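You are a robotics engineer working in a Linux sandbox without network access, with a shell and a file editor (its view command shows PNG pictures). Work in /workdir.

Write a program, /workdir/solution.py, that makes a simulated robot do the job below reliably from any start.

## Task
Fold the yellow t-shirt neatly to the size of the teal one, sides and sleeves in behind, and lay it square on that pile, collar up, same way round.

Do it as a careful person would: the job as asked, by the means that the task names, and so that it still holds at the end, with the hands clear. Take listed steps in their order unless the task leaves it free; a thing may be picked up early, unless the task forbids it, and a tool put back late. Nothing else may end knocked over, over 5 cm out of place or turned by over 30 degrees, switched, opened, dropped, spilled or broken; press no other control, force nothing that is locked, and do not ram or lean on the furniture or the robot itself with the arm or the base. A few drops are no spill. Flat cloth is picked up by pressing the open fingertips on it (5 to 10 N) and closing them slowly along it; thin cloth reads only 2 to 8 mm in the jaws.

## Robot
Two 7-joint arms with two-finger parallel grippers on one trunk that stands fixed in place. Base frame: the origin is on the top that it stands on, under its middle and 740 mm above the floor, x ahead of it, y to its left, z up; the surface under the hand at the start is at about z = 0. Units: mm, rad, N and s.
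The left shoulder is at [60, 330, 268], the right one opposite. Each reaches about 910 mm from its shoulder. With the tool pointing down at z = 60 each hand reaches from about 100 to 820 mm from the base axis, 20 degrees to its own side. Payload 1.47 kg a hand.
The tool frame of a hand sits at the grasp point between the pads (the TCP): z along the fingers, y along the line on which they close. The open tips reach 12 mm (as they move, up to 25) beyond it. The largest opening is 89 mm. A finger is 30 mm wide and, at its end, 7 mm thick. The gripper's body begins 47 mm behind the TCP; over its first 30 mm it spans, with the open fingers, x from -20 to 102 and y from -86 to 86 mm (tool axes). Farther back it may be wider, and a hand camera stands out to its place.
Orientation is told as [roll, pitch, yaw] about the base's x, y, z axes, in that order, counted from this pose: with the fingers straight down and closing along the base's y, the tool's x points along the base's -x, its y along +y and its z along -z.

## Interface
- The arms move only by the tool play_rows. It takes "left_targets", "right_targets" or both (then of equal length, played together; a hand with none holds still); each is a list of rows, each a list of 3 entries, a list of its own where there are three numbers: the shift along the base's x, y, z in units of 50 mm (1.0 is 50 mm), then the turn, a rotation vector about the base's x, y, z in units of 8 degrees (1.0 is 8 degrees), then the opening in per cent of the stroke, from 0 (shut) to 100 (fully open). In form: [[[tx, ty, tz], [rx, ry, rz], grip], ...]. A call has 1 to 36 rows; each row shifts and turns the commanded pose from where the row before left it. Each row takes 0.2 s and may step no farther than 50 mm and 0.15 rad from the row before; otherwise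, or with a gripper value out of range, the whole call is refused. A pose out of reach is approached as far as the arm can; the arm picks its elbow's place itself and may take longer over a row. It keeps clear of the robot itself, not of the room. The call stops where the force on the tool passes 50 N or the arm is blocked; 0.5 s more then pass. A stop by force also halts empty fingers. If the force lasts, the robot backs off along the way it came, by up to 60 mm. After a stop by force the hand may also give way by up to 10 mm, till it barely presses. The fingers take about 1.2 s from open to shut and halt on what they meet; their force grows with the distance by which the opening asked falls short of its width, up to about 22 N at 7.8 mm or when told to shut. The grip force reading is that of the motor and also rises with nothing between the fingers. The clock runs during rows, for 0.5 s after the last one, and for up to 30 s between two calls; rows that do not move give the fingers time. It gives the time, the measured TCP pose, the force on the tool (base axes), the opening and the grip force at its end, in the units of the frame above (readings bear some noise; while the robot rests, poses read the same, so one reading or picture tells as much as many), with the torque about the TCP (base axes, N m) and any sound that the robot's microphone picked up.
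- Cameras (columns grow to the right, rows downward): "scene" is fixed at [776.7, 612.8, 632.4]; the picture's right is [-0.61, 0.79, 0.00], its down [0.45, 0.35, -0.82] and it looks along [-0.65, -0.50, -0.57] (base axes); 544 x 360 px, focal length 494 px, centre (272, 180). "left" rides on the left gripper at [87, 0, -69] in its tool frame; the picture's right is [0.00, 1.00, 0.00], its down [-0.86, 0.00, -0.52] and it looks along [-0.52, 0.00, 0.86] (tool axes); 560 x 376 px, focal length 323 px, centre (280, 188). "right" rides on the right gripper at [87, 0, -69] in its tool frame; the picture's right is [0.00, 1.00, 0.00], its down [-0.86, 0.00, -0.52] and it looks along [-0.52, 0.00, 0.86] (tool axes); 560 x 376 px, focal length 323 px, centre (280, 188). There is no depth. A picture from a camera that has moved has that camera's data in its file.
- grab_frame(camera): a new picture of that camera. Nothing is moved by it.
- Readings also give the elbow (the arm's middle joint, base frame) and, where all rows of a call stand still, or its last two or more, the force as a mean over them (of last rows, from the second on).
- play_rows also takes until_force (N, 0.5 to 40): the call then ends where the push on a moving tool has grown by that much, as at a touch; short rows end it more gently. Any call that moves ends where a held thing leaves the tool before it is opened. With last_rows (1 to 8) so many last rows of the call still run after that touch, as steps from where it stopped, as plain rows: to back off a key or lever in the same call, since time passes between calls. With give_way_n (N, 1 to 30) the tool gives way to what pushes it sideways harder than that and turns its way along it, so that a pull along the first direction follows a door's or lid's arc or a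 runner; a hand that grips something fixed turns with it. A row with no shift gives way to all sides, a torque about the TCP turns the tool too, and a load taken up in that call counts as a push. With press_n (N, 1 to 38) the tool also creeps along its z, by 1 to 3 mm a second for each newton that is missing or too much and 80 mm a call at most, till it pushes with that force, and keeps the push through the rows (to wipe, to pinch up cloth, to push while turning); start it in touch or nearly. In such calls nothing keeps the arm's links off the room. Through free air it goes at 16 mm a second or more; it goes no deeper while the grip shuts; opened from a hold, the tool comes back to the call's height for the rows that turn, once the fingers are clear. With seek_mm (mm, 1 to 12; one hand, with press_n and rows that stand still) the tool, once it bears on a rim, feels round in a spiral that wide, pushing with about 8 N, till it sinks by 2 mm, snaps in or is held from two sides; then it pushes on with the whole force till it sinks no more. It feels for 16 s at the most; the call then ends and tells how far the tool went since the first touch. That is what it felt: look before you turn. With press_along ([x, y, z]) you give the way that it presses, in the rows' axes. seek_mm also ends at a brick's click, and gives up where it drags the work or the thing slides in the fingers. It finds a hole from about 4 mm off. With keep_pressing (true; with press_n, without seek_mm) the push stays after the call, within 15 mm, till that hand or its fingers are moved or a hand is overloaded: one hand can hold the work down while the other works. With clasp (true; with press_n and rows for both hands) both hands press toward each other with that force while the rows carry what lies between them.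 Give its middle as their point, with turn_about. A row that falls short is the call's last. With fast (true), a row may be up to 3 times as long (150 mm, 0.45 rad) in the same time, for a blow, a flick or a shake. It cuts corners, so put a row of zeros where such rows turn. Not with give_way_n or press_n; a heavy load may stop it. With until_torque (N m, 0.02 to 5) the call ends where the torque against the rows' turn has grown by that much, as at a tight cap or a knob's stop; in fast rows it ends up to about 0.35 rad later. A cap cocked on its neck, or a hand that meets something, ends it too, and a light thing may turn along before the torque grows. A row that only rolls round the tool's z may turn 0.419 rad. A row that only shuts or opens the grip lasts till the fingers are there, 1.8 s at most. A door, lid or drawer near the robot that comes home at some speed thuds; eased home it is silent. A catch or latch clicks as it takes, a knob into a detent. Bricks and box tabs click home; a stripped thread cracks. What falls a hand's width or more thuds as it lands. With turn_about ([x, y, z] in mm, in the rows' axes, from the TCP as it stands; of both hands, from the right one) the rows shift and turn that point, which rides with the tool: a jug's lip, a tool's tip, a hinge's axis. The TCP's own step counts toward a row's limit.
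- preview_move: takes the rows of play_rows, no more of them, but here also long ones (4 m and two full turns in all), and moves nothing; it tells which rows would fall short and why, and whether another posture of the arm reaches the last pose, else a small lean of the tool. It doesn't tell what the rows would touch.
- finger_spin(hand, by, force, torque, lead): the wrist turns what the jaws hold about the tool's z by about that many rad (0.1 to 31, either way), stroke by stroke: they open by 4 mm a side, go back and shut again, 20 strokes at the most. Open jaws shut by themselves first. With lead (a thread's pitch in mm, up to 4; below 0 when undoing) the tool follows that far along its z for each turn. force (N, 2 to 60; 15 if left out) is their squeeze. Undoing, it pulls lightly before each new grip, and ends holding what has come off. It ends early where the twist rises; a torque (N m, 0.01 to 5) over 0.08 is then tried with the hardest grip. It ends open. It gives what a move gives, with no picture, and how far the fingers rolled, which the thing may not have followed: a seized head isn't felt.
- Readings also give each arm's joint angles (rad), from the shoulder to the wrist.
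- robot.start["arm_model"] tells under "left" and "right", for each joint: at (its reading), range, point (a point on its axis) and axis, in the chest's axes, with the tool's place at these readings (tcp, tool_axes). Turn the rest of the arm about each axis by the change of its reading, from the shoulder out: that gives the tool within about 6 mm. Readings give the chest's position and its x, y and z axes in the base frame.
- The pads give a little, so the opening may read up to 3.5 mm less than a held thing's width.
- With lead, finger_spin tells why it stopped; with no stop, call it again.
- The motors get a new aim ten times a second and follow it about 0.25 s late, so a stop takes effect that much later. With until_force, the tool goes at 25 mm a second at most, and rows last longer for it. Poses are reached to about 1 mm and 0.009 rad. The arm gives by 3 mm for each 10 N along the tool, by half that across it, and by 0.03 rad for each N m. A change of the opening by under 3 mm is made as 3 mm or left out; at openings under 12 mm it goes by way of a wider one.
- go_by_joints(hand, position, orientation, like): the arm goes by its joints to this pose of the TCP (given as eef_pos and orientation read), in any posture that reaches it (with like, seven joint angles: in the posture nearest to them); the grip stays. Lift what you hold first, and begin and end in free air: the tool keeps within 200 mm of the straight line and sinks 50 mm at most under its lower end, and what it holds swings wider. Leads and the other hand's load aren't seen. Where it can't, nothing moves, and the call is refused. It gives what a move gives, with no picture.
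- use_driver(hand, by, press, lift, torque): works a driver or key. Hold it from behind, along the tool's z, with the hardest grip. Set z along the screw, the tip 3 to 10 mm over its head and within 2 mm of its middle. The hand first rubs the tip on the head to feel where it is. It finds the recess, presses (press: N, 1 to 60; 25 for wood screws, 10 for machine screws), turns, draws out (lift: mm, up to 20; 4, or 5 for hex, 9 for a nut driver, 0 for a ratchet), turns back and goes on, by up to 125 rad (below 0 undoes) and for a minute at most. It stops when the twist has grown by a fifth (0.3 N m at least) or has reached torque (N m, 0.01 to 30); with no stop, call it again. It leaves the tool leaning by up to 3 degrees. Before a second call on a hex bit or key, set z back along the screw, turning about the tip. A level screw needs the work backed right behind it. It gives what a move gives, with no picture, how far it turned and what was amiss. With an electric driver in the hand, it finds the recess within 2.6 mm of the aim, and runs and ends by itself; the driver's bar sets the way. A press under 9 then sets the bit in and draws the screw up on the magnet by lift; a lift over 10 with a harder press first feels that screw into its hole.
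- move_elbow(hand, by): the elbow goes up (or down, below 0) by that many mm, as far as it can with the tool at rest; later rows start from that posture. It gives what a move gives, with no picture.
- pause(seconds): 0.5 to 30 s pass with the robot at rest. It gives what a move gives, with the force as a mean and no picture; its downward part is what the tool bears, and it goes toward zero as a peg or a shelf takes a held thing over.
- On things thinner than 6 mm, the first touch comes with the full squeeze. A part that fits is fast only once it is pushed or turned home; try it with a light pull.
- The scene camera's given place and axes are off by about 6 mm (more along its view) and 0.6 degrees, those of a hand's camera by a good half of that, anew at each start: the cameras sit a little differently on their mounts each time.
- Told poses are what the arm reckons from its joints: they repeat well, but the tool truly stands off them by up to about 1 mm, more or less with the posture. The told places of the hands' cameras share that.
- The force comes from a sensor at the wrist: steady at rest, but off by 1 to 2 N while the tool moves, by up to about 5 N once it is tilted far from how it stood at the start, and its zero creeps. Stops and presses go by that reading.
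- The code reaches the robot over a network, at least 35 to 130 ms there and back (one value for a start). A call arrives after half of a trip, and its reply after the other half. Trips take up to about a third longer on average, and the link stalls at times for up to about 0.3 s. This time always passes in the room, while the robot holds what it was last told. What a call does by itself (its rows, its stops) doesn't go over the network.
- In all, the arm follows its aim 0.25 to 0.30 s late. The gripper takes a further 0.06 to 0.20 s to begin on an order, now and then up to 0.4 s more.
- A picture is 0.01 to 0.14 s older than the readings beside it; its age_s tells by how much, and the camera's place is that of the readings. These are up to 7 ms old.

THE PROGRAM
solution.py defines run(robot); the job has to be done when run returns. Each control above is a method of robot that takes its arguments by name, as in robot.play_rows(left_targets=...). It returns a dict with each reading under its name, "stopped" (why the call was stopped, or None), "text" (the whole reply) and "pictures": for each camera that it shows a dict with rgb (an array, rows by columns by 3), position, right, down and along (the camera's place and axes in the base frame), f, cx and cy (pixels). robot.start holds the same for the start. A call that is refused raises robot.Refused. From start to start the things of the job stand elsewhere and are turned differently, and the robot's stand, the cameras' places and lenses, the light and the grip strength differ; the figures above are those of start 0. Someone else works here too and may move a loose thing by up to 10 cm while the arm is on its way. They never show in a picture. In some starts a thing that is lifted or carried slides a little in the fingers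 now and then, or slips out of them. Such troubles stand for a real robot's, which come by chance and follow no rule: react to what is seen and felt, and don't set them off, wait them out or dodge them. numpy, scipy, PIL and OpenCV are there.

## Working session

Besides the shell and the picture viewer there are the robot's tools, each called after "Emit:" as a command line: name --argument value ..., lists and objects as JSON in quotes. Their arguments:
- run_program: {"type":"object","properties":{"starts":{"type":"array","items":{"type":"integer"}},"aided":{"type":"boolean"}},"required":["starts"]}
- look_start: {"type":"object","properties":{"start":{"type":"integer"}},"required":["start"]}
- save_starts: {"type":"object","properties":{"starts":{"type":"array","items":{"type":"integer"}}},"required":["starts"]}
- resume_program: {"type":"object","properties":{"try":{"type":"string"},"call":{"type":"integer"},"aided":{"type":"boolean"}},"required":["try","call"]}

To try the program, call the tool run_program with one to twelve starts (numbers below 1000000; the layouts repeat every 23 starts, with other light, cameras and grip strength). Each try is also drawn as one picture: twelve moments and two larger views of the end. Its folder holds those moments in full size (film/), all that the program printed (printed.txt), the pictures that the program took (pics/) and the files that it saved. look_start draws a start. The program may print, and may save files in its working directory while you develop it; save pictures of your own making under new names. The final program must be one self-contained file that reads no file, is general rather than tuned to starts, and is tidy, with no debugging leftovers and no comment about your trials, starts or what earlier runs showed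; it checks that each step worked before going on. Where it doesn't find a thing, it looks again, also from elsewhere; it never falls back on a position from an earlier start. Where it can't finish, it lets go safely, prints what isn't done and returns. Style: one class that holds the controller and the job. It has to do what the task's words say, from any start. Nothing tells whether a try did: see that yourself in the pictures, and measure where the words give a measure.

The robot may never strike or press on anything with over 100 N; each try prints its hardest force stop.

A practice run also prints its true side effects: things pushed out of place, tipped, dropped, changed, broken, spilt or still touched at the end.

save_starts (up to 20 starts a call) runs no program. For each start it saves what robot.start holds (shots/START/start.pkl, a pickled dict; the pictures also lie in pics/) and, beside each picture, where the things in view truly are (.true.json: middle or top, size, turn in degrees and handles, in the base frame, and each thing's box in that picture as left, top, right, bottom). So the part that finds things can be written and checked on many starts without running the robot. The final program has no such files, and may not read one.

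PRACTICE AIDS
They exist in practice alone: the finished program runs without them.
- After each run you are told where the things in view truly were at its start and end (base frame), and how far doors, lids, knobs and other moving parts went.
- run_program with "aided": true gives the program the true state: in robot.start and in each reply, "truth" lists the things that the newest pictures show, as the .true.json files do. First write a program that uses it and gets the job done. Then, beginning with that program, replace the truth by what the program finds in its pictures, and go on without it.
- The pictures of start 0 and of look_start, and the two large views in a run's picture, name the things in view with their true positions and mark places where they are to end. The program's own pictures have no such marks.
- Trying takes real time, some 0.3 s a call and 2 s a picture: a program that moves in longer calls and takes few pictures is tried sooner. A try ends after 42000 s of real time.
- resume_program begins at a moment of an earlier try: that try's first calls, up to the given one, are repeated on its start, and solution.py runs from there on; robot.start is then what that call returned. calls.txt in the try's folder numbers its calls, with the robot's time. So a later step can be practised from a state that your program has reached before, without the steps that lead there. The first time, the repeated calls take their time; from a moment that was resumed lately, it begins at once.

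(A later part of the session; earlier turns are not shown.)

```bash
cd /workdir && sed -n 860,1289p main.py
```

```text
        return self.tip_grasp(near[np.argmax(along(near, out))]) if len(near) else None

    def landmark(self, frame, corner, ends):
        """A grasp at a corner of the pattern, if that corner shows or was let go last."""
        expected = frame.world(corner)
        for end in ends:
            if abs(end - expected) < (95 if corner.imag > ARMPIT.imag else 140):
                return self.end_grasp(end, unit(end - np.mean(ends)) + 0.6 * unit(expected - frame.world(230j)))
        for place, out, _ in sorted(corners(self.view.rim), key=lambda c: abs(c[0] - expected)):
            if abs(place - expected) < (32 if corner.imag > ARMPIT.imag else 55) and self.on_table(place) > 8:
                return Grasp(place, out, *self.CORNER_GRASP)
        return None

    def neighbours(self, ends):
        """Pairs of grasps: the tip that hung lowest between two ends, with either of those ends."""
        rim = self.view.rim
        apex = self.tip_grasp(rim[np.argmax(np.abs(across(rim - ends[0], unit(ends[1] - ends[0]))))])
        grasps = [self.end_grasp(end, unit(end - np.mean(ends)) + 0.6 * unit(end - apex.edge)) for end in ends]
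        return [(apex, grasp) for grasp in grasps if grasp and abs(grasp.edge - apex.edge) > 230]

    def front_shows(self, frame):
        w = frame.local(GRID[self.view.ink])
        return ((np.abs(w.real) < 90) & (np.abs(w.imag - 170) < 75)).sum() * CELL ** 2 > 250

    def lay_by_hem(self, hems, frame, front_up):
        """Lay the shirt out by its hem corners: face down for folding, or so that the hands can swap corners."""
        span, lays = 2 * (HEM.real - 0.7 * (self.CORNER_GRASP[0] - FINGER)) + 4, []
        for grasps in self.pairings(hems):
            down = np.sign(along(grasps["left"].edge - grasps["right"].edge, frame.turn)) * (-1 if front_up else 1)
            flat = self.plan_lay(grasps, span, HEM_DRAPE, lambda lay: self.folding_cost(Frame(lay.world(1j * HEM_DRAPE[-1].imag), lay.turn)))
            lays += [lay for lay in flat if lay.side == down]
            if min(lay.cost for lay in lays) > flat[0].cost + 50:
                for side in (1, -1):
                    swaps = self.plan_lay(grasps, span, HEM_DRAPE, lambda lay: self.swap_cost(lay, side), [side])
                    lays += [lay._replace(cost=lay.cost + flat[0].cost + 30) for lay in swaps]
        return any(self.lay_out(lay) for lay in sorted(lays, key=lambda lay: lay.cost)[:5])

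    def swap_cost(self, lay, side):
        body = [lay.world(u - 1j * v) for u in (-150, 0, 150) for v in (100, 250)]
        return 3 * short(self.by_both(lay.world(-side * 160), lay.world(side * 160)), 25) + \
            sum(0.2 * short(self.clear(z), 10) + 0.1 * short(self.on_table(z), 10) for z in body)

    def lay_by_length(self, end):
        """Take a drawn-out shirt by its two ends, or draw it out again by its tail if it is short."""
        rim = self.view.rim
        tail = rim[np.argmax(np.abs(rim - end))]
        head = rim[np.argmax(np.abs(rim - tail) - np.abs(rim - end) / 2)]
        pair = self.tip_grasp(tail), self.tip_grasp(head)
        self.draws += 1
        self.note("drawn", score=abs(head - tail), ends=[head, tail])
        if abs(head - tail) > 490 - 25 * self.draws and self.lay_by_tips([pair], DIAGONAL_DRAPE, self.triangle_cost):
            self.draws = self.lays = 0
        else:
            self.open_out([pair[0]])

    def spread(self):
        """Take the shirt one step nearer to lying flat and face down; True if it does and can be folded there."""
        ends, self.ends = self.ends, []
        if len(ends) == 1:
            return self.lay_by_length(ends[0])
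        score, frame = self.recognise(ends)
        known = score > 330
        hems, sleeves = ([known and self.landmark(frame, flank(w, s), ends) for s in (1, -1)] for w in (HEM, SLEEVE))
        front_up = known and self.front_shows(frame)
        misfit, self.frame = self.match(frame, []) if known else (np.inf, None)
        self.note("spread", score=score, hems=[bool(g) for g in hems], sleeves=[bool(g) for g in sleeves], front=front_up, misfit=misfit, frame=frame, ends=ends)
        if misfit < 20 + 3 * (self.lays + self.restarts) and not front_up and self.foldable():
            return True
        self.lays += 1
        if self.lays > 6 or not (all(hems) and self.lays != 4 and self.lay_by_hem(hems, frame, front_up) or
                                 all(sleeves) and self.lay_by_tips([sleeves], SLEEVE_DRAPE, self.hem_cost) or
                                 all(hems) and self.lay_by_hem(hems, frame, front_up) or
                                 ends and self.lay_by_tips(self.neighbours(ends), SIDE_DRAPE, self.hem_cost)):
            self.restarts += bool(ends)
            self.lays = 0
            self.open_out([g for g in hems + sleeves if g] + self.tips()[self.restarts % 3:])
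        return False

    # ------------------------------------------------------------------ folding

    def plan_flip(self, moves, level, arc):
        """A plan to carry each grasp over in an arc so that its edge lands on a goal, or None."""
        for hands in sorted(itertools.permutations(HANDS, len(moves)),
                            key=lambda hs: -min(self.pinchable(h, z) for h, (g, goal) in zip(hs, moves) for z in (g.edge, goal))):
            grasps, paths = {}, {}
            for hand, (grasp, goal) in sorted(zip(hands, moves)):
                start = self.jaw(grasp)
                end = goal - unit(goal - start) * (grasp.depth - FINGER)
                roll = unit(goal - start) * self.ROLL
                grasps[hand] = grasp
                paths[hand] = [Pose(start + (end - start) * share, level + arc * abs(end - start) * rise, lean=roll * share if self.ROLL else None)
                               for share, rise in ((0.04, 0.3), (0.22, 0.8), (0.5, 1), (0.78, 0.75), (0.96, 0.25), (1, 0))]
            if len(moves) == 2 and min(self.apart(a.at, b.at) for a, b in zip(*paths.values())) < -15:
                continue
            plan = self.plan_take(grasps, paths, {h: [grasps[h].out] * 6 for h in hands}, slack=0.25)
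            if plan:
                return plan
        return None

    def flip(self, plan, thickness, wipe):
        if plan is None:
            raise Hitch("the fold is out of reach")
        errors = self.take(plan, thickness, 12.0)
        self.move({h: [p._replace(at=p.at + errors[h]) for p in path] for h, path in plan.carry.items()}, step=30.0)
        self.release({h: -grasp.out * (grasp.depth + 12) * wipe for h, grasp in plan.grasps.items()})

    def outermost(self, side, low, high):
        """The point of the rim furthest out to one side between two levels of the shirt."""
        w = self.frame.local(self.view.rim)
        w = w[(w.imag > low) & (w.imag < high)]
        if not len(w):
            raise Hitch("the shirt has lost its shape")
        return w[np.argmax(side * w.real)]

    def side_moves(self, side):
        """Grasps at the sleeve and at the hem on one side, each with the place where its edge is to land."""
        frame, crease, moves = self.frame, side * (self.size.real / 2 + self.ALLOW), []
        for low, high, extra in ((105, 135, 8), (HEM.imag - 38, HEM.imag - 30, 0)):
            w = self.outermost(side, low, high)
            moves.append((Grasp(frame.world(w), side * frame.turn, self.SIDE_GRASP[0] + extra, self.SIDE_GRASP[1] + extra),
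                          frame.world(2 * crease - w.conjugate())))
        return moves

    def half_moves(self, places):
        """Grasps at the end of the shirt, at the given places across it, that fold it to the pile's length."""
        frame, end = self.frame, self.HALF_END
        w, crease = frame.local(self.view.rim), self.size.imag + end * self.HALF_ALLOW
        edges = [u + 1j * end * (end * w[np.abs(w.real - u) < 8].imag).max() for u in places]
        return [(Grasp(frame.world(edge), end * 1j * frame.turn, *self.HEM_GRASP), frame.world(edge.conjugate() + 2j * crease)) for edge in edges]

    def foldable(self):
        """Whether both sleeves lie outside the body and the arms can make all the folds where the shirt lies."""
        flips = [[move] for side in (1, -1) for move in self.side_moves(side)]
        flips.append(self.half_moves(np.array([1, -1]) * (self.size.real / 2 - 20)))
        return min(side * self.outermost(side, 105, 190).real for side in (1, -1)) > 180 - 8 * self.lays and \
            all(self.plan_flip(moves, 13.0, self.ARC) for moves in flips)

    def fold_side(self, side):
        moves = self.side_moves(side)
        plan = self.TOGETHER and self.plan_flip(moves, 13.0, self.ARC)
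        if not plan:
            self.flip(self.plan_flip(moves[:1], 13.0, self.ARC), 6.0, self.WIPE)
            self.look(self.frame.world(220j))
            self.note("sleeve", frame=self.frame)
            self.park()
            plan = self.plan_flip([(self.side_moves(side)[1][0], moves[1][1])], 11.0, self.ARC)
        self.flip(plan, 6.0, self.WIPE)

    def fold_half(self):
        """Fold the upper half over the lower one, which turns the front upwards."""
        frame, end = self.frame, self.HALF_END
        places = [self.outermost(side, *((40, 70) if end < 0 else (HEM.imag - 45, HEM.imag - 25))).real - 20 * side for side in (1, -1)]
        plan = self.TWO_HALF and self.plan_flip(self.half_moves(places), 20.0, self.HALF_ARC)
        self.flip(plan or self.plan_flip(self.half_moves([np.mean(places)]), 20.0, self.HALF_ARC), 11.0, self.HALF_WIPE)
        if end < 0:
            self.frame = Frame(frame.world(2j * (self.size.imag + end * self.HALF_ALLOW)), -frame.turn)
        self.spot = self.frame.world(115j)

    # ------------------------------------------------------------------ stacking

    def pile_room(self):
        """Map of how far each place is from what the sliding pile must not run into or off."""
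        room = np.minimum(self.on_table(GRID) + 30, self.off_feet(GRID))
        for back in self.edges[0][0] * 1j ** np.arange(4):
            if back.real < -0.3:
                room = np.minimum(room, max(along(base, back) for base in self.base.values()) + 90 - along(GRID, back))
        if not self.stacked:
            room = np.minimum(room, CELL * (distance_transform_edt(~self.view.cloth) - distance_transform_edt(self.view.cloth)))
        return room

    def pile_margin(self, room, pile):
        rim = trace(np.array([self.size, -self.size.conjugate(), -self.size, self.size.conjugate()]) / 2, 26.0)
        return np.min([room[cells(pile.world(w))] for w in rim], axis=0)

    def pusher(self, shift, angle):
        """Which way and where two fingertips push the pile for a motion, in its own axes, and how unsure that is."""
        way = 1j ** np.rint(np.angle(shift) / (np.pi / 2))
        depth, width = (np.abs(along(self.size, direction)) / 2 for direction in (way, 1j * way))
        forward = np.maximum(along(shift, way), 1.0)
        slant = across(shift, way) / forward
        centre = -depth * slant - self.GYRATION ** 2 * angle / forward
        offset = np.clip(centre, 72 - width, width - 72)
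        return way, way * (1j * offset - depth), short(26 - np.abs(centre - offset)) + 100 * short(0.45 - np.abs(slant))

    def leg_cost(self, room, start, goal):
        """Cost of moving the pile in one go, for either hand: pressed on from above, or pushed once it is loaded."""
        shift, angle = start.motion_to(goal)
        frames = [start.advanced(shift * share, angle * share) for share in np.linspace(0, 1, 8)]
        margins = np.array([self.pile_margin(room, frame) for frame in frames[1:]])
        cost = 8 + 0.02 * np.abs(shift) + 4 * np.abs(angle) + np.mean(4 * short(margins, 4) + 0.3 * short(margins, 22), axis=0)
        places = [frame.origin for frame in frames]
        if self.stacked:
            way, contact, doubt = self.pusher(shift, angle)
            places = [frames[0].world(contact - 45 * way)] + [frame.world(contact - 15 * way) for frame in frames]
            cost = cost + 0.5 * np.minimum(doubt, 150) * (1 + np.abs(shift) / 150) + short(np.min([room[cells(z)] for z in places], axis=0), 50)
        reach = np.array([np.min([self.reach(hand, z, 690 if self.stacked else 740) for z in places], axis=0) for hand in HANDS])
        return cost + 0.5 * short(reach, 10) + 3 * short(reach, -25)

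    def plan_legs(self, room, goal):
        """Cost of the best way of one or two legs to a goal for the pile, and a few first legs with their hands."""
        vias = self.placements(40, 880)
        vias = vias.pick(self.pile_margin(room, vias) > 4)
        vias = Frame(np.r_[goal.origin, vias.origin], np.r_[goal.turn, vias.turn])
        cost = self.leg_cost(room, self.pile, vias) + np.r_[0, 0.8 * self.leg_cost(room, vias, goal).min(axis=0)[1:] + 2]
        cost[:, 1:] += 100 * (np.abs(vias.origin[1:] - self.pile.origin) + 100 * np.abs(vias.turn[1:] - self.pile.turn) < 60)
        return cost.min(), [(HANDS[cost[:, k].argmin()], vias.pick(k)) for k in best_few(cost.min(axis=0), vias, 5)]

    def drag_pile(self, hand, frames):
        """Press on the pile and lead it through some frames; False if the arm cannot."""
        outs = frames.origin - self.base[hand]
        far = np.abs(outs).argmax()
        places = frames.world(-unit(outs[far]) / frames.turn[far] * np.clip(abs(outs[far]) - 690, 0, 35))
        bearings = np.unwrap(self.bearing(hand, places))
        twists = np.unwrap(np.angle(frames.turn)) - bearings
        path = [Pose(at, PILE_TOP - 12, yaw, 0j, STROKE) for at, yaw in zip(places, bearings + twists - (twists.max() + twists.min()) / 2)]
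        flight = self.approach({hand: path[0]._replace(height=HOVER + 15)}, {hand: path})
        if flight is None:
            return False
        self.move(flight)
        self.move({hand: [Pose(height=PILE_TOP - 8, lean=0j)]}, step=25.0)
        self.press([hand], self.SLIDE_PRESS)
        self.move({hand: [p._replace(height=None) for p in path[1:]]}, step=30.0, dwell=1, press_n=self.SLIDE_PRESS)
        self.move({hand: [Pose(height=HOVER + 25)]})
        return True

    def push_pile(self, hand, frames, way, contact):
        """Push the foot of the pile through some frames with two leaning fingertips; False if the arm cannot."""
        frames = frames.pick([0, *range(len(frames.origin)), -1])
        backs = np.r_[32, np.zeros(len(frames.origin) - 2), 25]
        for lean, camera in ((0.42, -1), (0.5, 1), (0.22, -1), (0.0, -1)):
            places = frames.world(contact - way * (backs + 11 - 15 * lean))
            yaws = np.unwrap(np.angle(camera * way * frames.turn))
            yaws += nearest(yaws.mean(), self.bearing(hand, places).mean()) - yaws.mean()
            path = [Pose(at, 15 * lean - 8, yaw, lean * way * turn, STROKE) for at, yaw, turn in zip(places, yaws, frames.turn)]
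            path.append(path[-1]._replace(height=HOVER + 35))
            flight = np.abs(yaws - self.bearing(hand, places)).max() < 2.95 and self.approach({hand: path[0]._replace(height=HOVER + 35)}, {hand: path})
            if flight:
                self.move(flight)
                self.move({hand: path}, step=28.0)
                return True
        return False

    def move_pile(self, goal, good_enough):
        """Slide the pile towards a goal, looking after each leg, until it lies well enough."""
        for _ in range(8):
            if good_enough():
                return
            for hand, via in self.plan_legs(self.pile_room(), goal)[1]:
                shift, angle = self.pile.motion_to(via)
                shares = np.linspace(0, 1, int(abs(shift) / 55 + abs(angle) / 0.26) + 2)
                frames = self.pile.advanced(shift * shares, angle * shares)
                if self.push_pile(hand, frames, *self.pusher(shift, angle)[:2]) if self.stacked else self.drag_pile(hand, frames):
                    self.pile = via
                    self.find_pile(via.origin)
                    break
        if not good_enough():
            raise Hitch("the pile does not go where it should")

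    def place_pile(self, cost_of, spare):
        """Slide the pile to where it is of most use, unless it lies nearly as well as that."""
        room, places = self.pile_room(), self.placements(20, 800)
        places = places.pick(self.pile_margin(room, places) > 14)
        cost = cost_of(places) + 0.03 * np.abs(places.origin - self.home.origin) + 14 * np.abs(np.angle(places.turn / self.home.turn))
        cost += 0.5 * short(self.pile_margin(room, places), 30)
        if cost_of(self.pile) > cost_of(places.pick(cost.argmin())) + spare:
            goal = places.pick(min(best_few(cost, places, 4), key=lambda k: cost[k] + self.plan_legs(room, places.pick(k))[0]))
            self.move_pile(goal, lambda: cost_of(self.pile) < cost_of(goal) + spare)

    def at_home(self):
        return abs(self.pile.origin - self.home.origin) < 24 and abs(self.pile.turn - self.home.turn) < 0.2

    def parking_cost(self, pile):
        """How much a pile would be in the way of spreading the shirt."""
        zone = (np.arange(120, 701, 58)[:, None] + 1j * np.arange(-360, 361, 60)).ravel()
        zone = zone[(self.on_table(zone) > 0) & (np.abs(zone - 250) < 470)]
        return sum(0.2 * short(np.abs(z - pile.origin), 210) for z in zone)

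    def packet_grasps(self):
        """The grasps at the two corners of one end of the folded shirt, and the length that hangs from them."""
        frame, end, (depth, gap) = self.frame, self.END, self.PACKET_GRASP
        w = frame.local(self.view.rim)
        sides = np.array([self.outermost(side, 70, 190).real for side in (1, -1)])
        places = sides - self.INSET * np.array([1, -1])
        edges = [(end * w[np.abs(w.real - u) < 12].imag).max() for u in places]
        inset = min(edges) - depth
        grasps = [Grasp(frame.world(u + 1j * end * edge), end * 1j * frame.turn, edge - inset, min(gap - depth + edge - inset, 86))
                  for u, edge in zip(places, edges)]
        ends = w.imag.min(), w[np.abs(w.real - sides.mean()) < 40].imag.max()
        return grasps, inset + FINGER - end * ends[end < 0], ends[1] - ends[0]

    def landing(self, pile, grasps, hang, length):
        """The way the hands go as they lay the folded shirt on a pile, and where each of them starts and ends."""
        way, line = self.END * 1j * pile.turn, (self.jaw(grasps[0]) - self.jaw(grasps[1])) * -pile.turn / self.frame.turn
        ends = [pile.origin + way * (hang - length / 2 + self.OVERSHOOT) + side * line / 2 for side in (1, -1)]
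        return way, [end - way * (hang + self.DRAG) for end in ends], ends

    def stacking_cost(self, pile):
        """How badly a pile would lie for taking the folded shirt."""
        grasps, hang, length = self.packet_grasps()
        now, swing = [self.jaw(g) for g in grasps], np.angle(-pile.turn / self.frame.turn)
        _, starts, ends = self.landing(pile, grasps, hang, length)
        order = 1 if self.by_both(*now) > self.by_both(*now[::-1]) else -1
        cost = 8 * np.abs(swing) + 100 * short(self.SWING - np.abs(swing)) + 0.02 * np.abs(np.mean(starts, axis=0) - np.mean(now))
        for (left, right), far in ((starts[::order], 690), (ends[::order], 730)):
            cost += 2 * (pinch_cost(self.reach("left", left, far)) + pinch_cost(self.reach("right", right, far))) + 2 * short(self.apart(left, right), 5)
            cost += sum(200 * short(2.85 - np.abs(np.angle(SIDE[h] * (left - right) / (z - self.base[h])))) for h, z in zip(HANDS, (left, right)))
        return cost + sum(3 * short(np.abs(g.edge + 25 * g.out - pile.origin), 170) for g in grasps)

    def plan_stack(self):
        """A plan to lift the folded shirt by two corners and lay it on the pile the other way up, or None."""
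        pair, hang, length = self.packet_grasps()
        way, starts, ends = self.landing(self.pile, pair, hang, length)
        out, now, top = pair[0].out, [self.jaw(g) for g in pair], PILE_TOP + hang
        for order in sorted((1, -1), key=lambda order: -self.by_both(*now[::order])):
            paths, closings, peeled = {}, {}, np.array(now) - out * self.PEEL
            middle, line = peeled.mean(), (now[0] - now[1]) / 2
            for hand, k in zip(HANDS, (0, 1)[::order]):
                turns = np.exp(1j * np.angle(way / -out) * np.array([0.5, 1]))
                aloft = [middle + (np.mean(starts) - middle) * share + (1 - 2 * k) * line * turn for share, turn in zip((0.5, 1), turns)]
                paths[hand] = [Pose(now[k] - out * 12, 60.0), Pose(peeled[k], hang - 10), Pose(aloft[0], top + 25), Pose(aloft[1], top + 25),
                               Pose(starts[k] + way * 8, top - 5), Pose(ends[k] - way * (30 + self.DRAG), PILE_TOP + self.DROP + 50),
                               Pose(ends[k] - way * 8, PILE_TOP + self.DROP + 12), Pose(ends[k], PILE_TOP + self.DROP)]
                if self.LEAN:
                    paths[hand][5:] = [p._replace(lean=-way * self.LEAN * s) for p, s in zip(paths[hand][5:], (0.7, 1, 1))]
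                closings[hand] = [out, out, out * turns[0]] + [way] * 5
            plan = self.plan_take(dict(zip(HANDS, pair[::order])), paths, closings, tilt=self.TILT)
            if plan:
                return plan
        return None

    def stack(self):
        """Bring the pile to where both hands reach it, if it is not there, and lay the folded shirt on it."""
        for spare in (25, 5):
            self.place_pile(self.stacking_cost, spare)
            self.park()
            plan = self.plan_stack()
            if plan:
                break
        else:
            raise Hitch("the pile cannot be reached")
        self.take(plan, 22.0, self.PACKET_TRUST)
        self.move({h: path[:4] for h, path in plan.carry.items()}, step=35.0, dwell=3)
        self.move({h: path[4:] for h, path in plan.carry.items()}, step=25.0)
        self.stacked = True
        self.release({h: self.END * 1j * self.pile.turn * (g.depth + 10) * self.PACKET_WIPE for h, g in plan.grasps.items()})

    # ------------------------------------------------------------------ the job

    def shape(self, folds):
        """Outline of the shirt after the given folds: 1 and -1 for its sides, 0 for its lower half."""
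        edge = self.size.real / 2
        folded = np.r_[HALF[:3], edge + 27j, edge + 1j * (self.size.imag if 0 in folds else HEM.imag)]
        right, left = (folded if side in folds else HALF for side in (1, -1))
        return np.r_[right, -left[:0:-1].conj()]

    def match(self, guess, folds):
        """Fit the outline due after the given folds to the shirt; gives the worst misfit and the frame.

        Sleeves that are still to be folded and the very corners of the hem may lie as they like.
        """
        shape, rim = self.shape(folds), self.view.rim
        rim, due = rim[self.on_table(rim) > 6], trace(shape, 4.0)
        middle = guess.world(shape.mean()) + GRID[self.view.cloth].mean() - GRID[paint(guess.world(shape))].mean()

        def counts(frame, z):
            w = frame.local(z)
            free = (np.abs(w.real) > 145) & (np.abs(w.imag - 115) < 115) & (np.abs(w.real) < 270) & ~np.isin(np.sign(w.real), folds)
            return z[~free & (np.abs(np.abs(w.real) + 1j * w.imag - HEM) > 25) & (self.on_table(z) > 14)]

        fits = []
        for turn in guess.turn * np.exp(1j * np.array([0, -0.3, 0.3])):
            frame = register(rim, shape, Frame(middle - turn * shape.mean(), turn), (40, 30, 20, 16, 14, 14))[0]
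            pairs = (counts(frame, frame.world(due)), rim), (counts(frame, rim), frame.world(due))
            fits.append((max(cKDTree(xy(b)).query(xy(a))[0].max() for a, b in pairs), frame))
        return min(fits, key=lambda fit: fit[0])

    def note(self, what, **facts):
        pass

    def step(self):
        """Look at the shirt and do the next thing that it needs; True once the job is done."""
        if self.pile is None or self.spot is None:
            self.survey()
        elif self.spot != self.pile.origin:
            self.find_pile(self.pile.origin)
        on_pile = self.spot == self.pile.origin
        view = self.look(self.spot, PILE_TOP + 10, 380.0) if on_pile else self.look(self.spot, 3.0 + len(self.folds) ** 2)
        if view.rim is None:
            self.spot = None
            raise Hitch("the shirt is not where it was")
        self.park()
        if on_pile:
            w = self.pile.local(view.rim)
            self.note("pile", low=xy(w).min(0) + xy(self.size) / 2, high=xy(w).max(0) - xy(self.size) / 2, frame=self.pile)
            return True
        self.spot = GRID[view.cloth].mean()
        if self.folds:
            fits = [(*self.match(self.frame, folds), folds) for folds in (self.folds, self.folds[:-1])]
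            misfit, self.frame, self.folds = min(fits, key=lambda fit: fit[0])
            self.note("fold", folds=self.folds, misfit=misfit, frame=self.frame, box=np.ptp(xy(self.frame.local(view.rim)), axis=0))
            if misfit > self.MISFIT:
                self.folds = []
        if not (self.folds or self.spread()):
            return False
        if 0 in self.folds:
            self.stack()
        elif len(self.folds) == 2:
            self.folds.append(0)
            self.fold_half()
        else:
            self.folds.append(-self.folds[0] if self.folds else 1)
            self.fold_side(self.folds[-1])
        return False

    def run(self):
        for _ in range(self.STEPS):
            try:
                if self.step():
                    self.park()
                    print("The yellow shirt lies folded on the pile.")
                    return
            except Hitch as hitch:
                print(f"Trying again: {hitch}.")
                self.note("hitch " + str(hitch))
                self.let_go()
        print("Not done: the yellow shirt does not lie folded on the pile.")


def run(robot):
    ShirtFolder(robot).run()
```

```bash
cd /workdir && cat t012.py && cat /tmp/pk.py && cat mk.py && cat devtail.py
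```

```text
class Exp(Dev):
    CAP = 1e9
    BACK = True

    def __init__(self, robot):
        if "arm_model" not in robot.start:
            robot.start = dict(robot.start, arm_model={"left": {"point": [[60, 330]]}, "right": {"point": [[60, -330]]}})
        super().__init__(robot)

    def tell(self, tag):
        r = self.robot.grab_frame(camera=self.nearer_hand(self.pile.origin))
        for t in r.get("truth") or []:
            if "yellow" in t["name"]:
                L = lambda p: complex(np.round(self.pile.local(complex(*p[:2]))))
                self.log("TRUTH", tag, "corners", [L(p) for p in t["corners"]], "own", [(L(p), p[2]) for p in t["own_corners"]], "neck", L(t["neck"]), t["neck"][2], "top", t["top_z"], "open", t["lies_open"])
            else:
                self.log("TRUTH", tag, t["name"], t["centre"], t["yaw"], "believed", np.round(self.pile.origin), np.round(np.degrees(np.angle(-self.pile.turn))))

    def check(self, tag):
        view = self.look(self.pile.origin, PILE_TOP + 10, 330.0)
        w = self.pile.local(view.rim)
        self.tell(tag)
        self.note("pile", low=xy(w).min(0) + xy(self.size) / 2, high=xy(w).max(0) - xy(self.size) / 2, frame=self.pile)
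        self.snap(tag)

    def push_pile(self, *a):
        done = super().push_pile(*a)
        if done:
            self.snap("pushed")
        return done

    def find_pile(self, at):
        super().find_pile(at)
        self.tell("found")

    def prepare(self):
        self.edges = [(np.exp(-0.25j * np.pi), 542.0), (np.exp(0.25j * np.pi), 670.0)]
        self.find_pile(464 + 260j)
        self.home = self.pile
        self.look(270 - 30j, 12.0)
        self.park()
        self.folds = [1, -1, 0]
        misfit, self.frame = self.match(Frame(153 - 20j, np.exp(np.radians(-95) * 1j)), self.folds)
        self.note("fold", misfit=misfit, frame=self.frame)

    def run(self):
        self.prepare()
        try:
            self.stack()
        except Hitch as h:
            self.log("HITCH", h)
            self.snap("hitch")
            return
        self.check("laid")
        if self.BACK:
            found = self.top_shirt(self.pile.origin)
            self.seat = found[0].motion_to(self.pile)
            self.log("seat", self.seat, found[1])
            self.move_pile(self.home, self.at_home)
            self.check("home")


def run(robot):
    file = open("log.txt", "w")
    log = lambda *a: print(*a, file=file, flush=True)
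    job = Exp(Spy(robot, log))
    job.log = log
    for k, v in VARIANT.get("all", {}).items():
        setattr(job, k, v)
        log("variant", k, v)
    try:
        job.run()
    except Exception as e:
        log(traceback.format_exc())
        print("EXC", repr(e)[:100])
import sys; sys.path.insert(0,'/workdir/sim'); sys.path.insert(0,'/workdir')
import os; os.chdir('/workdir'); import mk, numpy as np
mk.make({'all':eval(sys.argv[1])}, 't012.py')
src=open('solution.py').read()+'''
_st=Exp.stack
def st(self):
    _st(self); m=self.robot.robot; m.fake(m.pile[0]+1j*m.pile[1], -np.exp(1j*m.pyaw), 44, True)
Exp.stack=st
'''
open('/tmp/exp.py','w').write(src)
import mock
old=mock.Mock.__init__
def fake(s,o,turn,z0,up):
    c=s.c; u,v=c.uv[:,0].copy(),c.uv[:,1].copy(); z=np.full(len(u),2.1)
    for sd,dz in ((1,4),(-1,8)):
        m=sd*u>97; u[m]=sd*2*97-u[m]; z[m]+=dz
    m=v>232; v[m]=464-v[m]; z[m]=22-z[m]+2
    if up: u=-u; z=24-z; v-=116
    w=o+turn*(u+1j*v); c.X[:,0],c.X[:,1],c.X[:,2]=w.real,w.imag,z+z0; c.U[:]=0; s.awake=0
    if up: c.step=lambda: None
def init(s,*a,**k):
    old(s,*a,**k); s.fake(153-20j,np.exp(np.radians(-95)*1j),0,False)
mock.Mock.__init__=init; mock.Mock.fake=fake
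print(mock.run(21,src='/tmp/exp.py',flat=(300,0,0,-1),film=False))
def make(V, tail=''):
    s=open('main.py').read()+open('devtail.py').read().replace("VARIANT = {}","VARIANT = "+repr(V))+(open(tail).read() if tail else '')
    compile(s,'solution.py','exec'); open('solution.py','w').write(s)


# ---------------------------------------------------------------- development only
import os, sys, time, traceback
VARIANT = {}


class Spy:
    def __init__(self, robot, log):
        self.robot, self.log, self.start, self.Refused, self.t0, self.truth, self.n = robot, log, robot.start, robot.Refused, time.time(), None, 0

    def __getattr__(self, name):
        def call(**kw):
            self.n += 1
            who = "/".join(f.name for f in traceback.extract_stack()[-7:-1] if f.name not in ("run", "play", "move", "<module>", "_one", "<dictcomp>", "<listcomp>"))[-50:]
            try:
                r = getattr(self.robot, name)(**kw)
            except self.Refused as e:
                self.log(f"  #{self.n} {name} {who} REFUSED {e}")
                raise
            for t in r.get("truth") or []:
                if "yellow" in t["name"]:
                    self.truth = {k: v for k, v in t.items() if k not in ("box", "name")}
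            if name == "move_elbow":
                pass
            elif name == "preview_move":
                if "fall short" in r["text"]:
                    self.log(f"  #{self.n} preview {who}: {r['text'][:200]}")
            elif name != "grab_frame":
                rows = len(kw.get("left_targets") or kw.get("right_targets") or [])
                hands = [h for h in HANDS if h + "_targets" in kw]
                self.log(f"  #{self.n} [{time.time() - self.t0:.0f}|{r['time']:.1f}] {who} n={rows} " + " ".join(
                    f"{h[0].upper()}{np.round(r[h + '_eef_pos']).astype(int).tolist()} F{np.round(r[h + '_contact_force']).astype(int).tolist()} w{r[h + '_gripper_width']}/{r[h + '_grasp_force']:.0f}" for h in hands)
                    + (" STOP " + r["stopped"][:110] if r["stopped"] else ""))
            return r
        return call


class Dev(ShirtFolder):
    count = 0
    CAP = 9000
    shots = []

    def picture(self, hand, level=0.0):
        self.last = super().picture(hand, level)
        return self.last

    def interpret(self, pictures):
        view = super().interpret(pictures)
        self.shots = [(v, p) for v, p in self.shots if v is self.view] + [(view, pictures)]
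        return view

    def snap(self, tag):
        shot = self.robot.grab_frame(camera="scene")["pictures"]["scene"]
        cv2.imwrite(f"scene{self.robot.n:03d}_{tag}.jpg", np.asarray(shot["rgb"], np.uint8)[..., ::-1], [1, 92])

    def move(self, paths, *a, **k):
        if time.time() - self.robot.t0 > self.CAP:
            raise TimeoutError
        n = len(next(iter(paths.values())))
        part = 2 if self.holding and 0 in self.folds and getattr(self, "carrying", False) else n
        for i in range(0, n, part):
            super().move({h: p[i:i + part] for h, p in paths.items()}, *a, **(k if i + part >= n else {**k, "dwell": 0}))
            if self.holding:
                self.snap("held")

    def release(self, tabs):
        super().release(tabs)
        self.snap("free")

    def stack(self):
        self.carrying = True
        super().stack()
        self.carrying = False

    def plan_legs(self, room, goal):
        t = time.time()
        cost, legs = super().plan_legs(room, goal)
        show = lambda f: f"{np.round(f.origin)}/{np.degrees(np.angle(-f.turn)):.0f}"
        self.log(f"  legs {show(self.pile)} -> {show(goal)} cost {cost:.0f} via {legs[0][0]} {show(legs[0][1])} {time.time() - t:.1f}s")
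        return cost, legs

    def sight(self, hand, spot, level):
        e = super().sight(hand, spot, level)
        self.log(f"  sight {hand} {np.round(spot)} {e}")
        return e

    def find_pile(self, at):
        super().find_pile(at)
        self.log(f"  pile {np.round(self.pile.origin)} yaw {np.degrees(np.angle(-self.pile.turn)):.0f} size {np.round(self.size)} edges {[(round(np.degrees(np.angle(n))), d) for n, d in self.edges]}")

    def lay_out(self, p, *a):
        self.log(f"  plan span {p.span:.0f} cost {p.cost:.0f} at {p.frame.origin} way {np.degrees(np.angle(1j * p.frame.turn)):.0f} side {p.side}")
        return super().lay_out(p, *a)

    def note(self, what, **facts):
        self.count += 1
        frame = facts.pop("frame", None)
        self.log(f"NOTE {self.count} {what} " + " ".join(f"{k}={np.round(np.array(v) * 1.0, 2).tolist() if v is not None and not isinstance(v, str) else v}" for k, v in facts.items())
                 + (f" at {np.round(frame.origin)} {np.degrees(np.angle(1j * frame.turn)):.0f}" if frame else "") + (f"\n  truth {self.robot.truth}" if self.robot.truth else ""))
        view = self.view
        if view is None or view.rim is None:
            return
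        self.pictures = next(p for v, p in self.shots if v is view)
        im = (sum(p[0] * p[1][..., None] for p in self.pictures) / np.maximum(sum(1 * p[1] for p in self.pictures), 1)[..., None]).clip(0, 255).astype(np.uint8)
        np.savez_compressed(f"view{self.count:02d}.npz", rgb=im * morph(view.cloth, cv2.MORPH_DILATE, 80)[..., None], seen=view.seen, cloth=view.cloth, ink=view.ink, rim=view.rim, ends=np.array(facts.get("ends") or []),
                            edges=np.array(self.edges), pile=np.array([*self.pile, self.size]))
        r, c = cells(view.rim.mean())
        im = cv2.resize(im, None, fx=2, fy=2, interpolation=cv2.INTER_CUBIC)
        def dots(z, colour, size=0):
            for i, j in zip(*cells(z)):
                cv2.circle(im, (2 * int(j), 2 * int(i)), size, colour, -1)
        dots(view.rim, (255, 255, 255))
        if frame and what != "pile":
            dots(frame.world(trace(PATTERN, 8.0)), (0, 0, 255), 1)
        if facts.get("ends"):
            dots(np.array(facts["ends"]), (255, 0, 255), 4)
        im = np.pad(im, ((320, 320), (320, 320), (0, 0)))[2 * r:2 * r + 640, 2 * c:2 * c + 640].copy()
        cv2.putText(im, f"{self.count} {what} {facts.get('score', 0):.0f}", (5, 25), 0, 0.9, (255, 0, 0), 2)
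        cv2.imwrite(f"note{self.count:02d}.png", im[..., ::-1])


def run(robot):
    file = open("log.txt", "w")
    log = lambda *a: print(*a, file=file, flush=True)
    job = Dev(Spy(robot, log))
    job.log = log
    start = int(os.getcwd().split("start")[-1].split("_")[0])
    for k, v in VARIANT.get(start, VARIANT.get("all", {})).items():
        setattr(job, k, v)
        log("variant", k, v)
    try:
        job.run()
    except Exception as e:
        log(traceback.format_exc())
        job.note("end")
        print("EXC", repr(e)[:100])
```

```bash
cd /workdir && ls runs | tail -5 && cut -c1-230 runs/012*/log.txt | tail -70
```

```text
011_start14
011_start18
011_start4
011_start7
012_start21
variant END -1
variant TILT 0.12
variant PACKET_GRASP (55, 70)
  #2 [7|376.0] find_pile/find_pile/fly n=13 L[416, 268, 352] F[0, 0, 0] w88.7/0 R[259, -568, 324] F[0, 0, 0] w88.4/0
  pile (464+260j) yaw 57 size (189+230j) edges [(-45, 542.0), (45, 670.0)]
  #5 [15|378.9] prepare/look/fly n=10 L[246, 12, 522] F[0, 1, 0] w88.7/0 R[259, -568, 324] F[0, 0, 0] w88.4/0
  #8 [27|383.7] prepare/park n=19 L[259, 568, 324] F[0, 0, 0] w88.7/0
NOTE 1 fold misfit=13.49 at (153-20j) -5
  truth {'centre': [274.0, -30.0, 13.0], 'corners': [[184.0, 71.0, 21.0], [159.0, -104.0, 9.0], [361.0, -129.0, 26.0], [379.0, 52.0, 13.0]], 'top_z': 38.0, 'own_corners': [[174.0, 29.0, 13.0], [185.0, -65.0, 13.0], [237.0, -84.0, 
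  slide left 13 to (464+220j) turn -150 cost 1246 -> 6
  #12 [42|389.9] stack/stack/slide n=13 L[463, 260, 111] F[0, 0, 0] w88.7/0 R[259, -568, 324] F[0, 0, 0] w88.4/0
  #13 [47|391.9] stack/stack/slide n=3 L[464, 260, 58] F[0, 0, 0] w88.7/0
  #14 [52|393.5] stack/stack/slide/press n=4 L[464, 260, 50] F[-1, 0, 4] w88.7/0
  #15 [83|399.1] stack/stack/slide n=25 L[464, 218, 48] F[-1, -2, 8] w89.8/1
  #16 [88|400.1] stack/stack/slide n=2 L[463, 219, 113] F[0, 0, 0] w88.7/0
  #18 [98|404.2] find_pile/find_pile/fly n=16 L[418, 233, 353] F[0, 0, 0] w88.7/0 R[259, -568, 324] F[0, 0, 0] w88.4/0
  pile (475+225j) yaw -73 size (188+230j) edges [(-45, 542.0), (45, 670.0)]
  #21 [108|407.6] stack/stack/park n=13 L[259, 567, 324] F[0, 0, 0] w88.7/0
  #25 [128|413.3] stack/stack/take n=16 L[192, 49, 99] F[0, 0, 0] w70.0/0 R[174, -96, 99] F[0, 0, 0] w80.2/0
  sight left (179+50j) (-8+2j)
  sight right (156-94j) (-8+0j)
  #28 [142|415.6] stack/stack/take n=4 L[189, 51, 46] F[0, 0, 0] w70.0/0 R[169, -95, 46] F[0, 0, 0] w80.2/0
  #29 [164|417.0] stack/stack/take/pinch/press n=4 L[189, 50, 36] F[0, 0, 0] w70.0/0 R[170, -95, 36] F[0, 0, 0] w80.2/0
  #30 [184|418.4] stack/stack/take/pinch/press n=4 L[190, 50, 27] F[0, 0, 1] w70.0/0 R[172, -95, 26] F[0, 0, 0] w80.9/0
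  #31 [208|419.9] stack/stack/take/pinch/press n=4 L[191, 50, 23] F[-1, 1, 6] w70.7/2 R[172, -94, 19] F[-3, -3, 10] w83.0/5
  #32 [267|422.4] stack/stack/take/pinch n=7 L[223, 46, 31] F[-1, 0, 14] w9.5/18 R[211, -95, 31] F[1, -1, 14] w15.3/9
  #33 [326|424.5] stack/stack n=6 L[336, 38, 168] F[0, -2, 0] w8.2/22 R[322, -111, 169] F[0, 1, 0] w9.2/19
  #35 [395|427.6] stack/stack n=12 L[339, 259, 250] F[0, 0, 0] w7.5/21 R[382, 121, 251] F[0, 0, 0] w9.2/19
  #37 [576|430.7] stack/stack n=8 L[464, 299, 138] F[0, 0, 0] w7.5/22 R[506, 159, 140] F[0, 0, 0] w9.2/19
  #39 [668|432.0] stack/stack n=3 L[498, 308, 88] F[-1, 0, 1] w7.5/22 R[540, 169, 88] F[0, -1, 2] w9.2/18
  #41 [754|434.5] stack/release/release n=2 L[498, 308, 88] F[0, 0, 0] w29.6/0 R[540, 169, 86] F[0, 0, 1] w29.9/0
  #42 [791|436.0] stack/release/release n=4 L[497, 308, 163] F[-1, 0, 0] w29.6/0 R[540, 170, 163] F[-1, 0, 0] w29.9/0
  #45 [828|442.3] check/look/fly n=24 L[429, 237, 353] F[0, 0, 0] w88.7/0 R[261, -567, 325] F[0, 0, 0] w88.7/0
TRUTH laid corners [np.complex128(101+95j), np.complex128(-83+83j), np.complex128(-94-97j), np.complex128(95-112j)] own [(np.complex128(45-93j), 65.0), (np.complex128(-44-96j), 53.0), (np.complex128(-53-32j), 51.0), (np.complex128
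TRUTH laid folded teal t-shirt [473.0, 223.0, 31.0] -74.0 believed (475+225j) -73.0
TRUTH laid folded white t-shirt [469.0, 216.0, 10.0] -76.0 believed (475+225j) -73.0
NOTE 2 pile low=[-2.2, -0.52] high=[10.87, -16.87] at (475+225j) -163
  truth {'centre': [471.0, 229.0, 55.0], 'corners': [[354.0, 294.0, 53.0], [420.0, 121.0, 71.0], [595.0, 164.0, 46.0], [554.0, 349.0, 49.0]], 'top_z': 83.0, 'own_corners': [[551.0, 296.0, 65.0], [580.0, 212.0, 53.0], [521.0, 184.0
  slide left 12 to (455+265j) turn 135 cost 2168 -> 205
  #50 [848|446.8] slide n=13 L[475, 225, 139] F[0, 0, 0] w88.7/0 R[258, -567, 324] F[0, 0, 0] w88.7/0
  #51 [857|448.0] slide n=3 L[475, 225, 86] F[0, 0, 0] w88.7/0
  #52 [880|449.4] slide/press n=4 L[475, 225, 74] F[0, 0, 0] w88.7/0
  #53 [908|450.8] slide/press n=4 L[475, 225, 62] F[0, 0, 3] w88.7/0
  #54 [942|452.2] slide/press n=4 L[476, 225, 60] F[0, 1, 6] w89.1/0
  #55 [1166|457.4] slide n=23 L[462, 261, 56] F[-2, 3, 9] w91.1/3
  #56 [1197|458.5] slide n=2 L[462, 260, 141] F[0, 0, 1] w88.7/0 STOP stopped in row 2 (left hand): the held thing left the tool; the commanded pose is now the measured one
Traceback (most recent call last):
  File "solution.py", line 1418, in run
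    job.run()
    ~~~~~~~^^
  File "solution.py", line 1405, in run
    self.slide(self.home_cost, PILE_TOP + 28, self.home)
    ~~~~~~~~~~^^^^^^^^^^^^^^^^^^^^^^^^^^^^^^^^^^^^^^^^^^
  File "solution.py", line 1059, in slide
    self.move({hand: [Pose(height=top + 50)]})
    ~~~~~~~~~^^^^^^^^^^^^^^^^^^^^^^^^^^^^^^^^^
  File "solution.py", line 1285, in move
    super().move({h: p[i:i + part] for h, p in paths.items()}, *a, **(k if i + part >= n else {**k, "dwell": 0}))
    ~~~~~~~~~~~~^^^^^^^^^^^^^^^^^^^^^^^^^^^^^^^^^^^^^^^^^^^^^^^^^^^^^^^^^^^^^^^^^^^^^^^^^^^^^^^^^^^^^^^^^^^^^^^^^
  File "solution.py", line 294, in move
    self.play(self.rows(paths, step, 0.135, dwell), **options)
    ~~~~~~~~~^^^^^^^^^^^^^^^^^^^^^^^^^^^^^^^^^^^^^^^^^^^^^^^^^
  File "solution.py", line 289, in play
    raise Hitch(self.state["stopped"])
<run_path>.Hitch: stopped in row 2 (left hand): the held thing left the tool; the commanded pose is now the measured one
```

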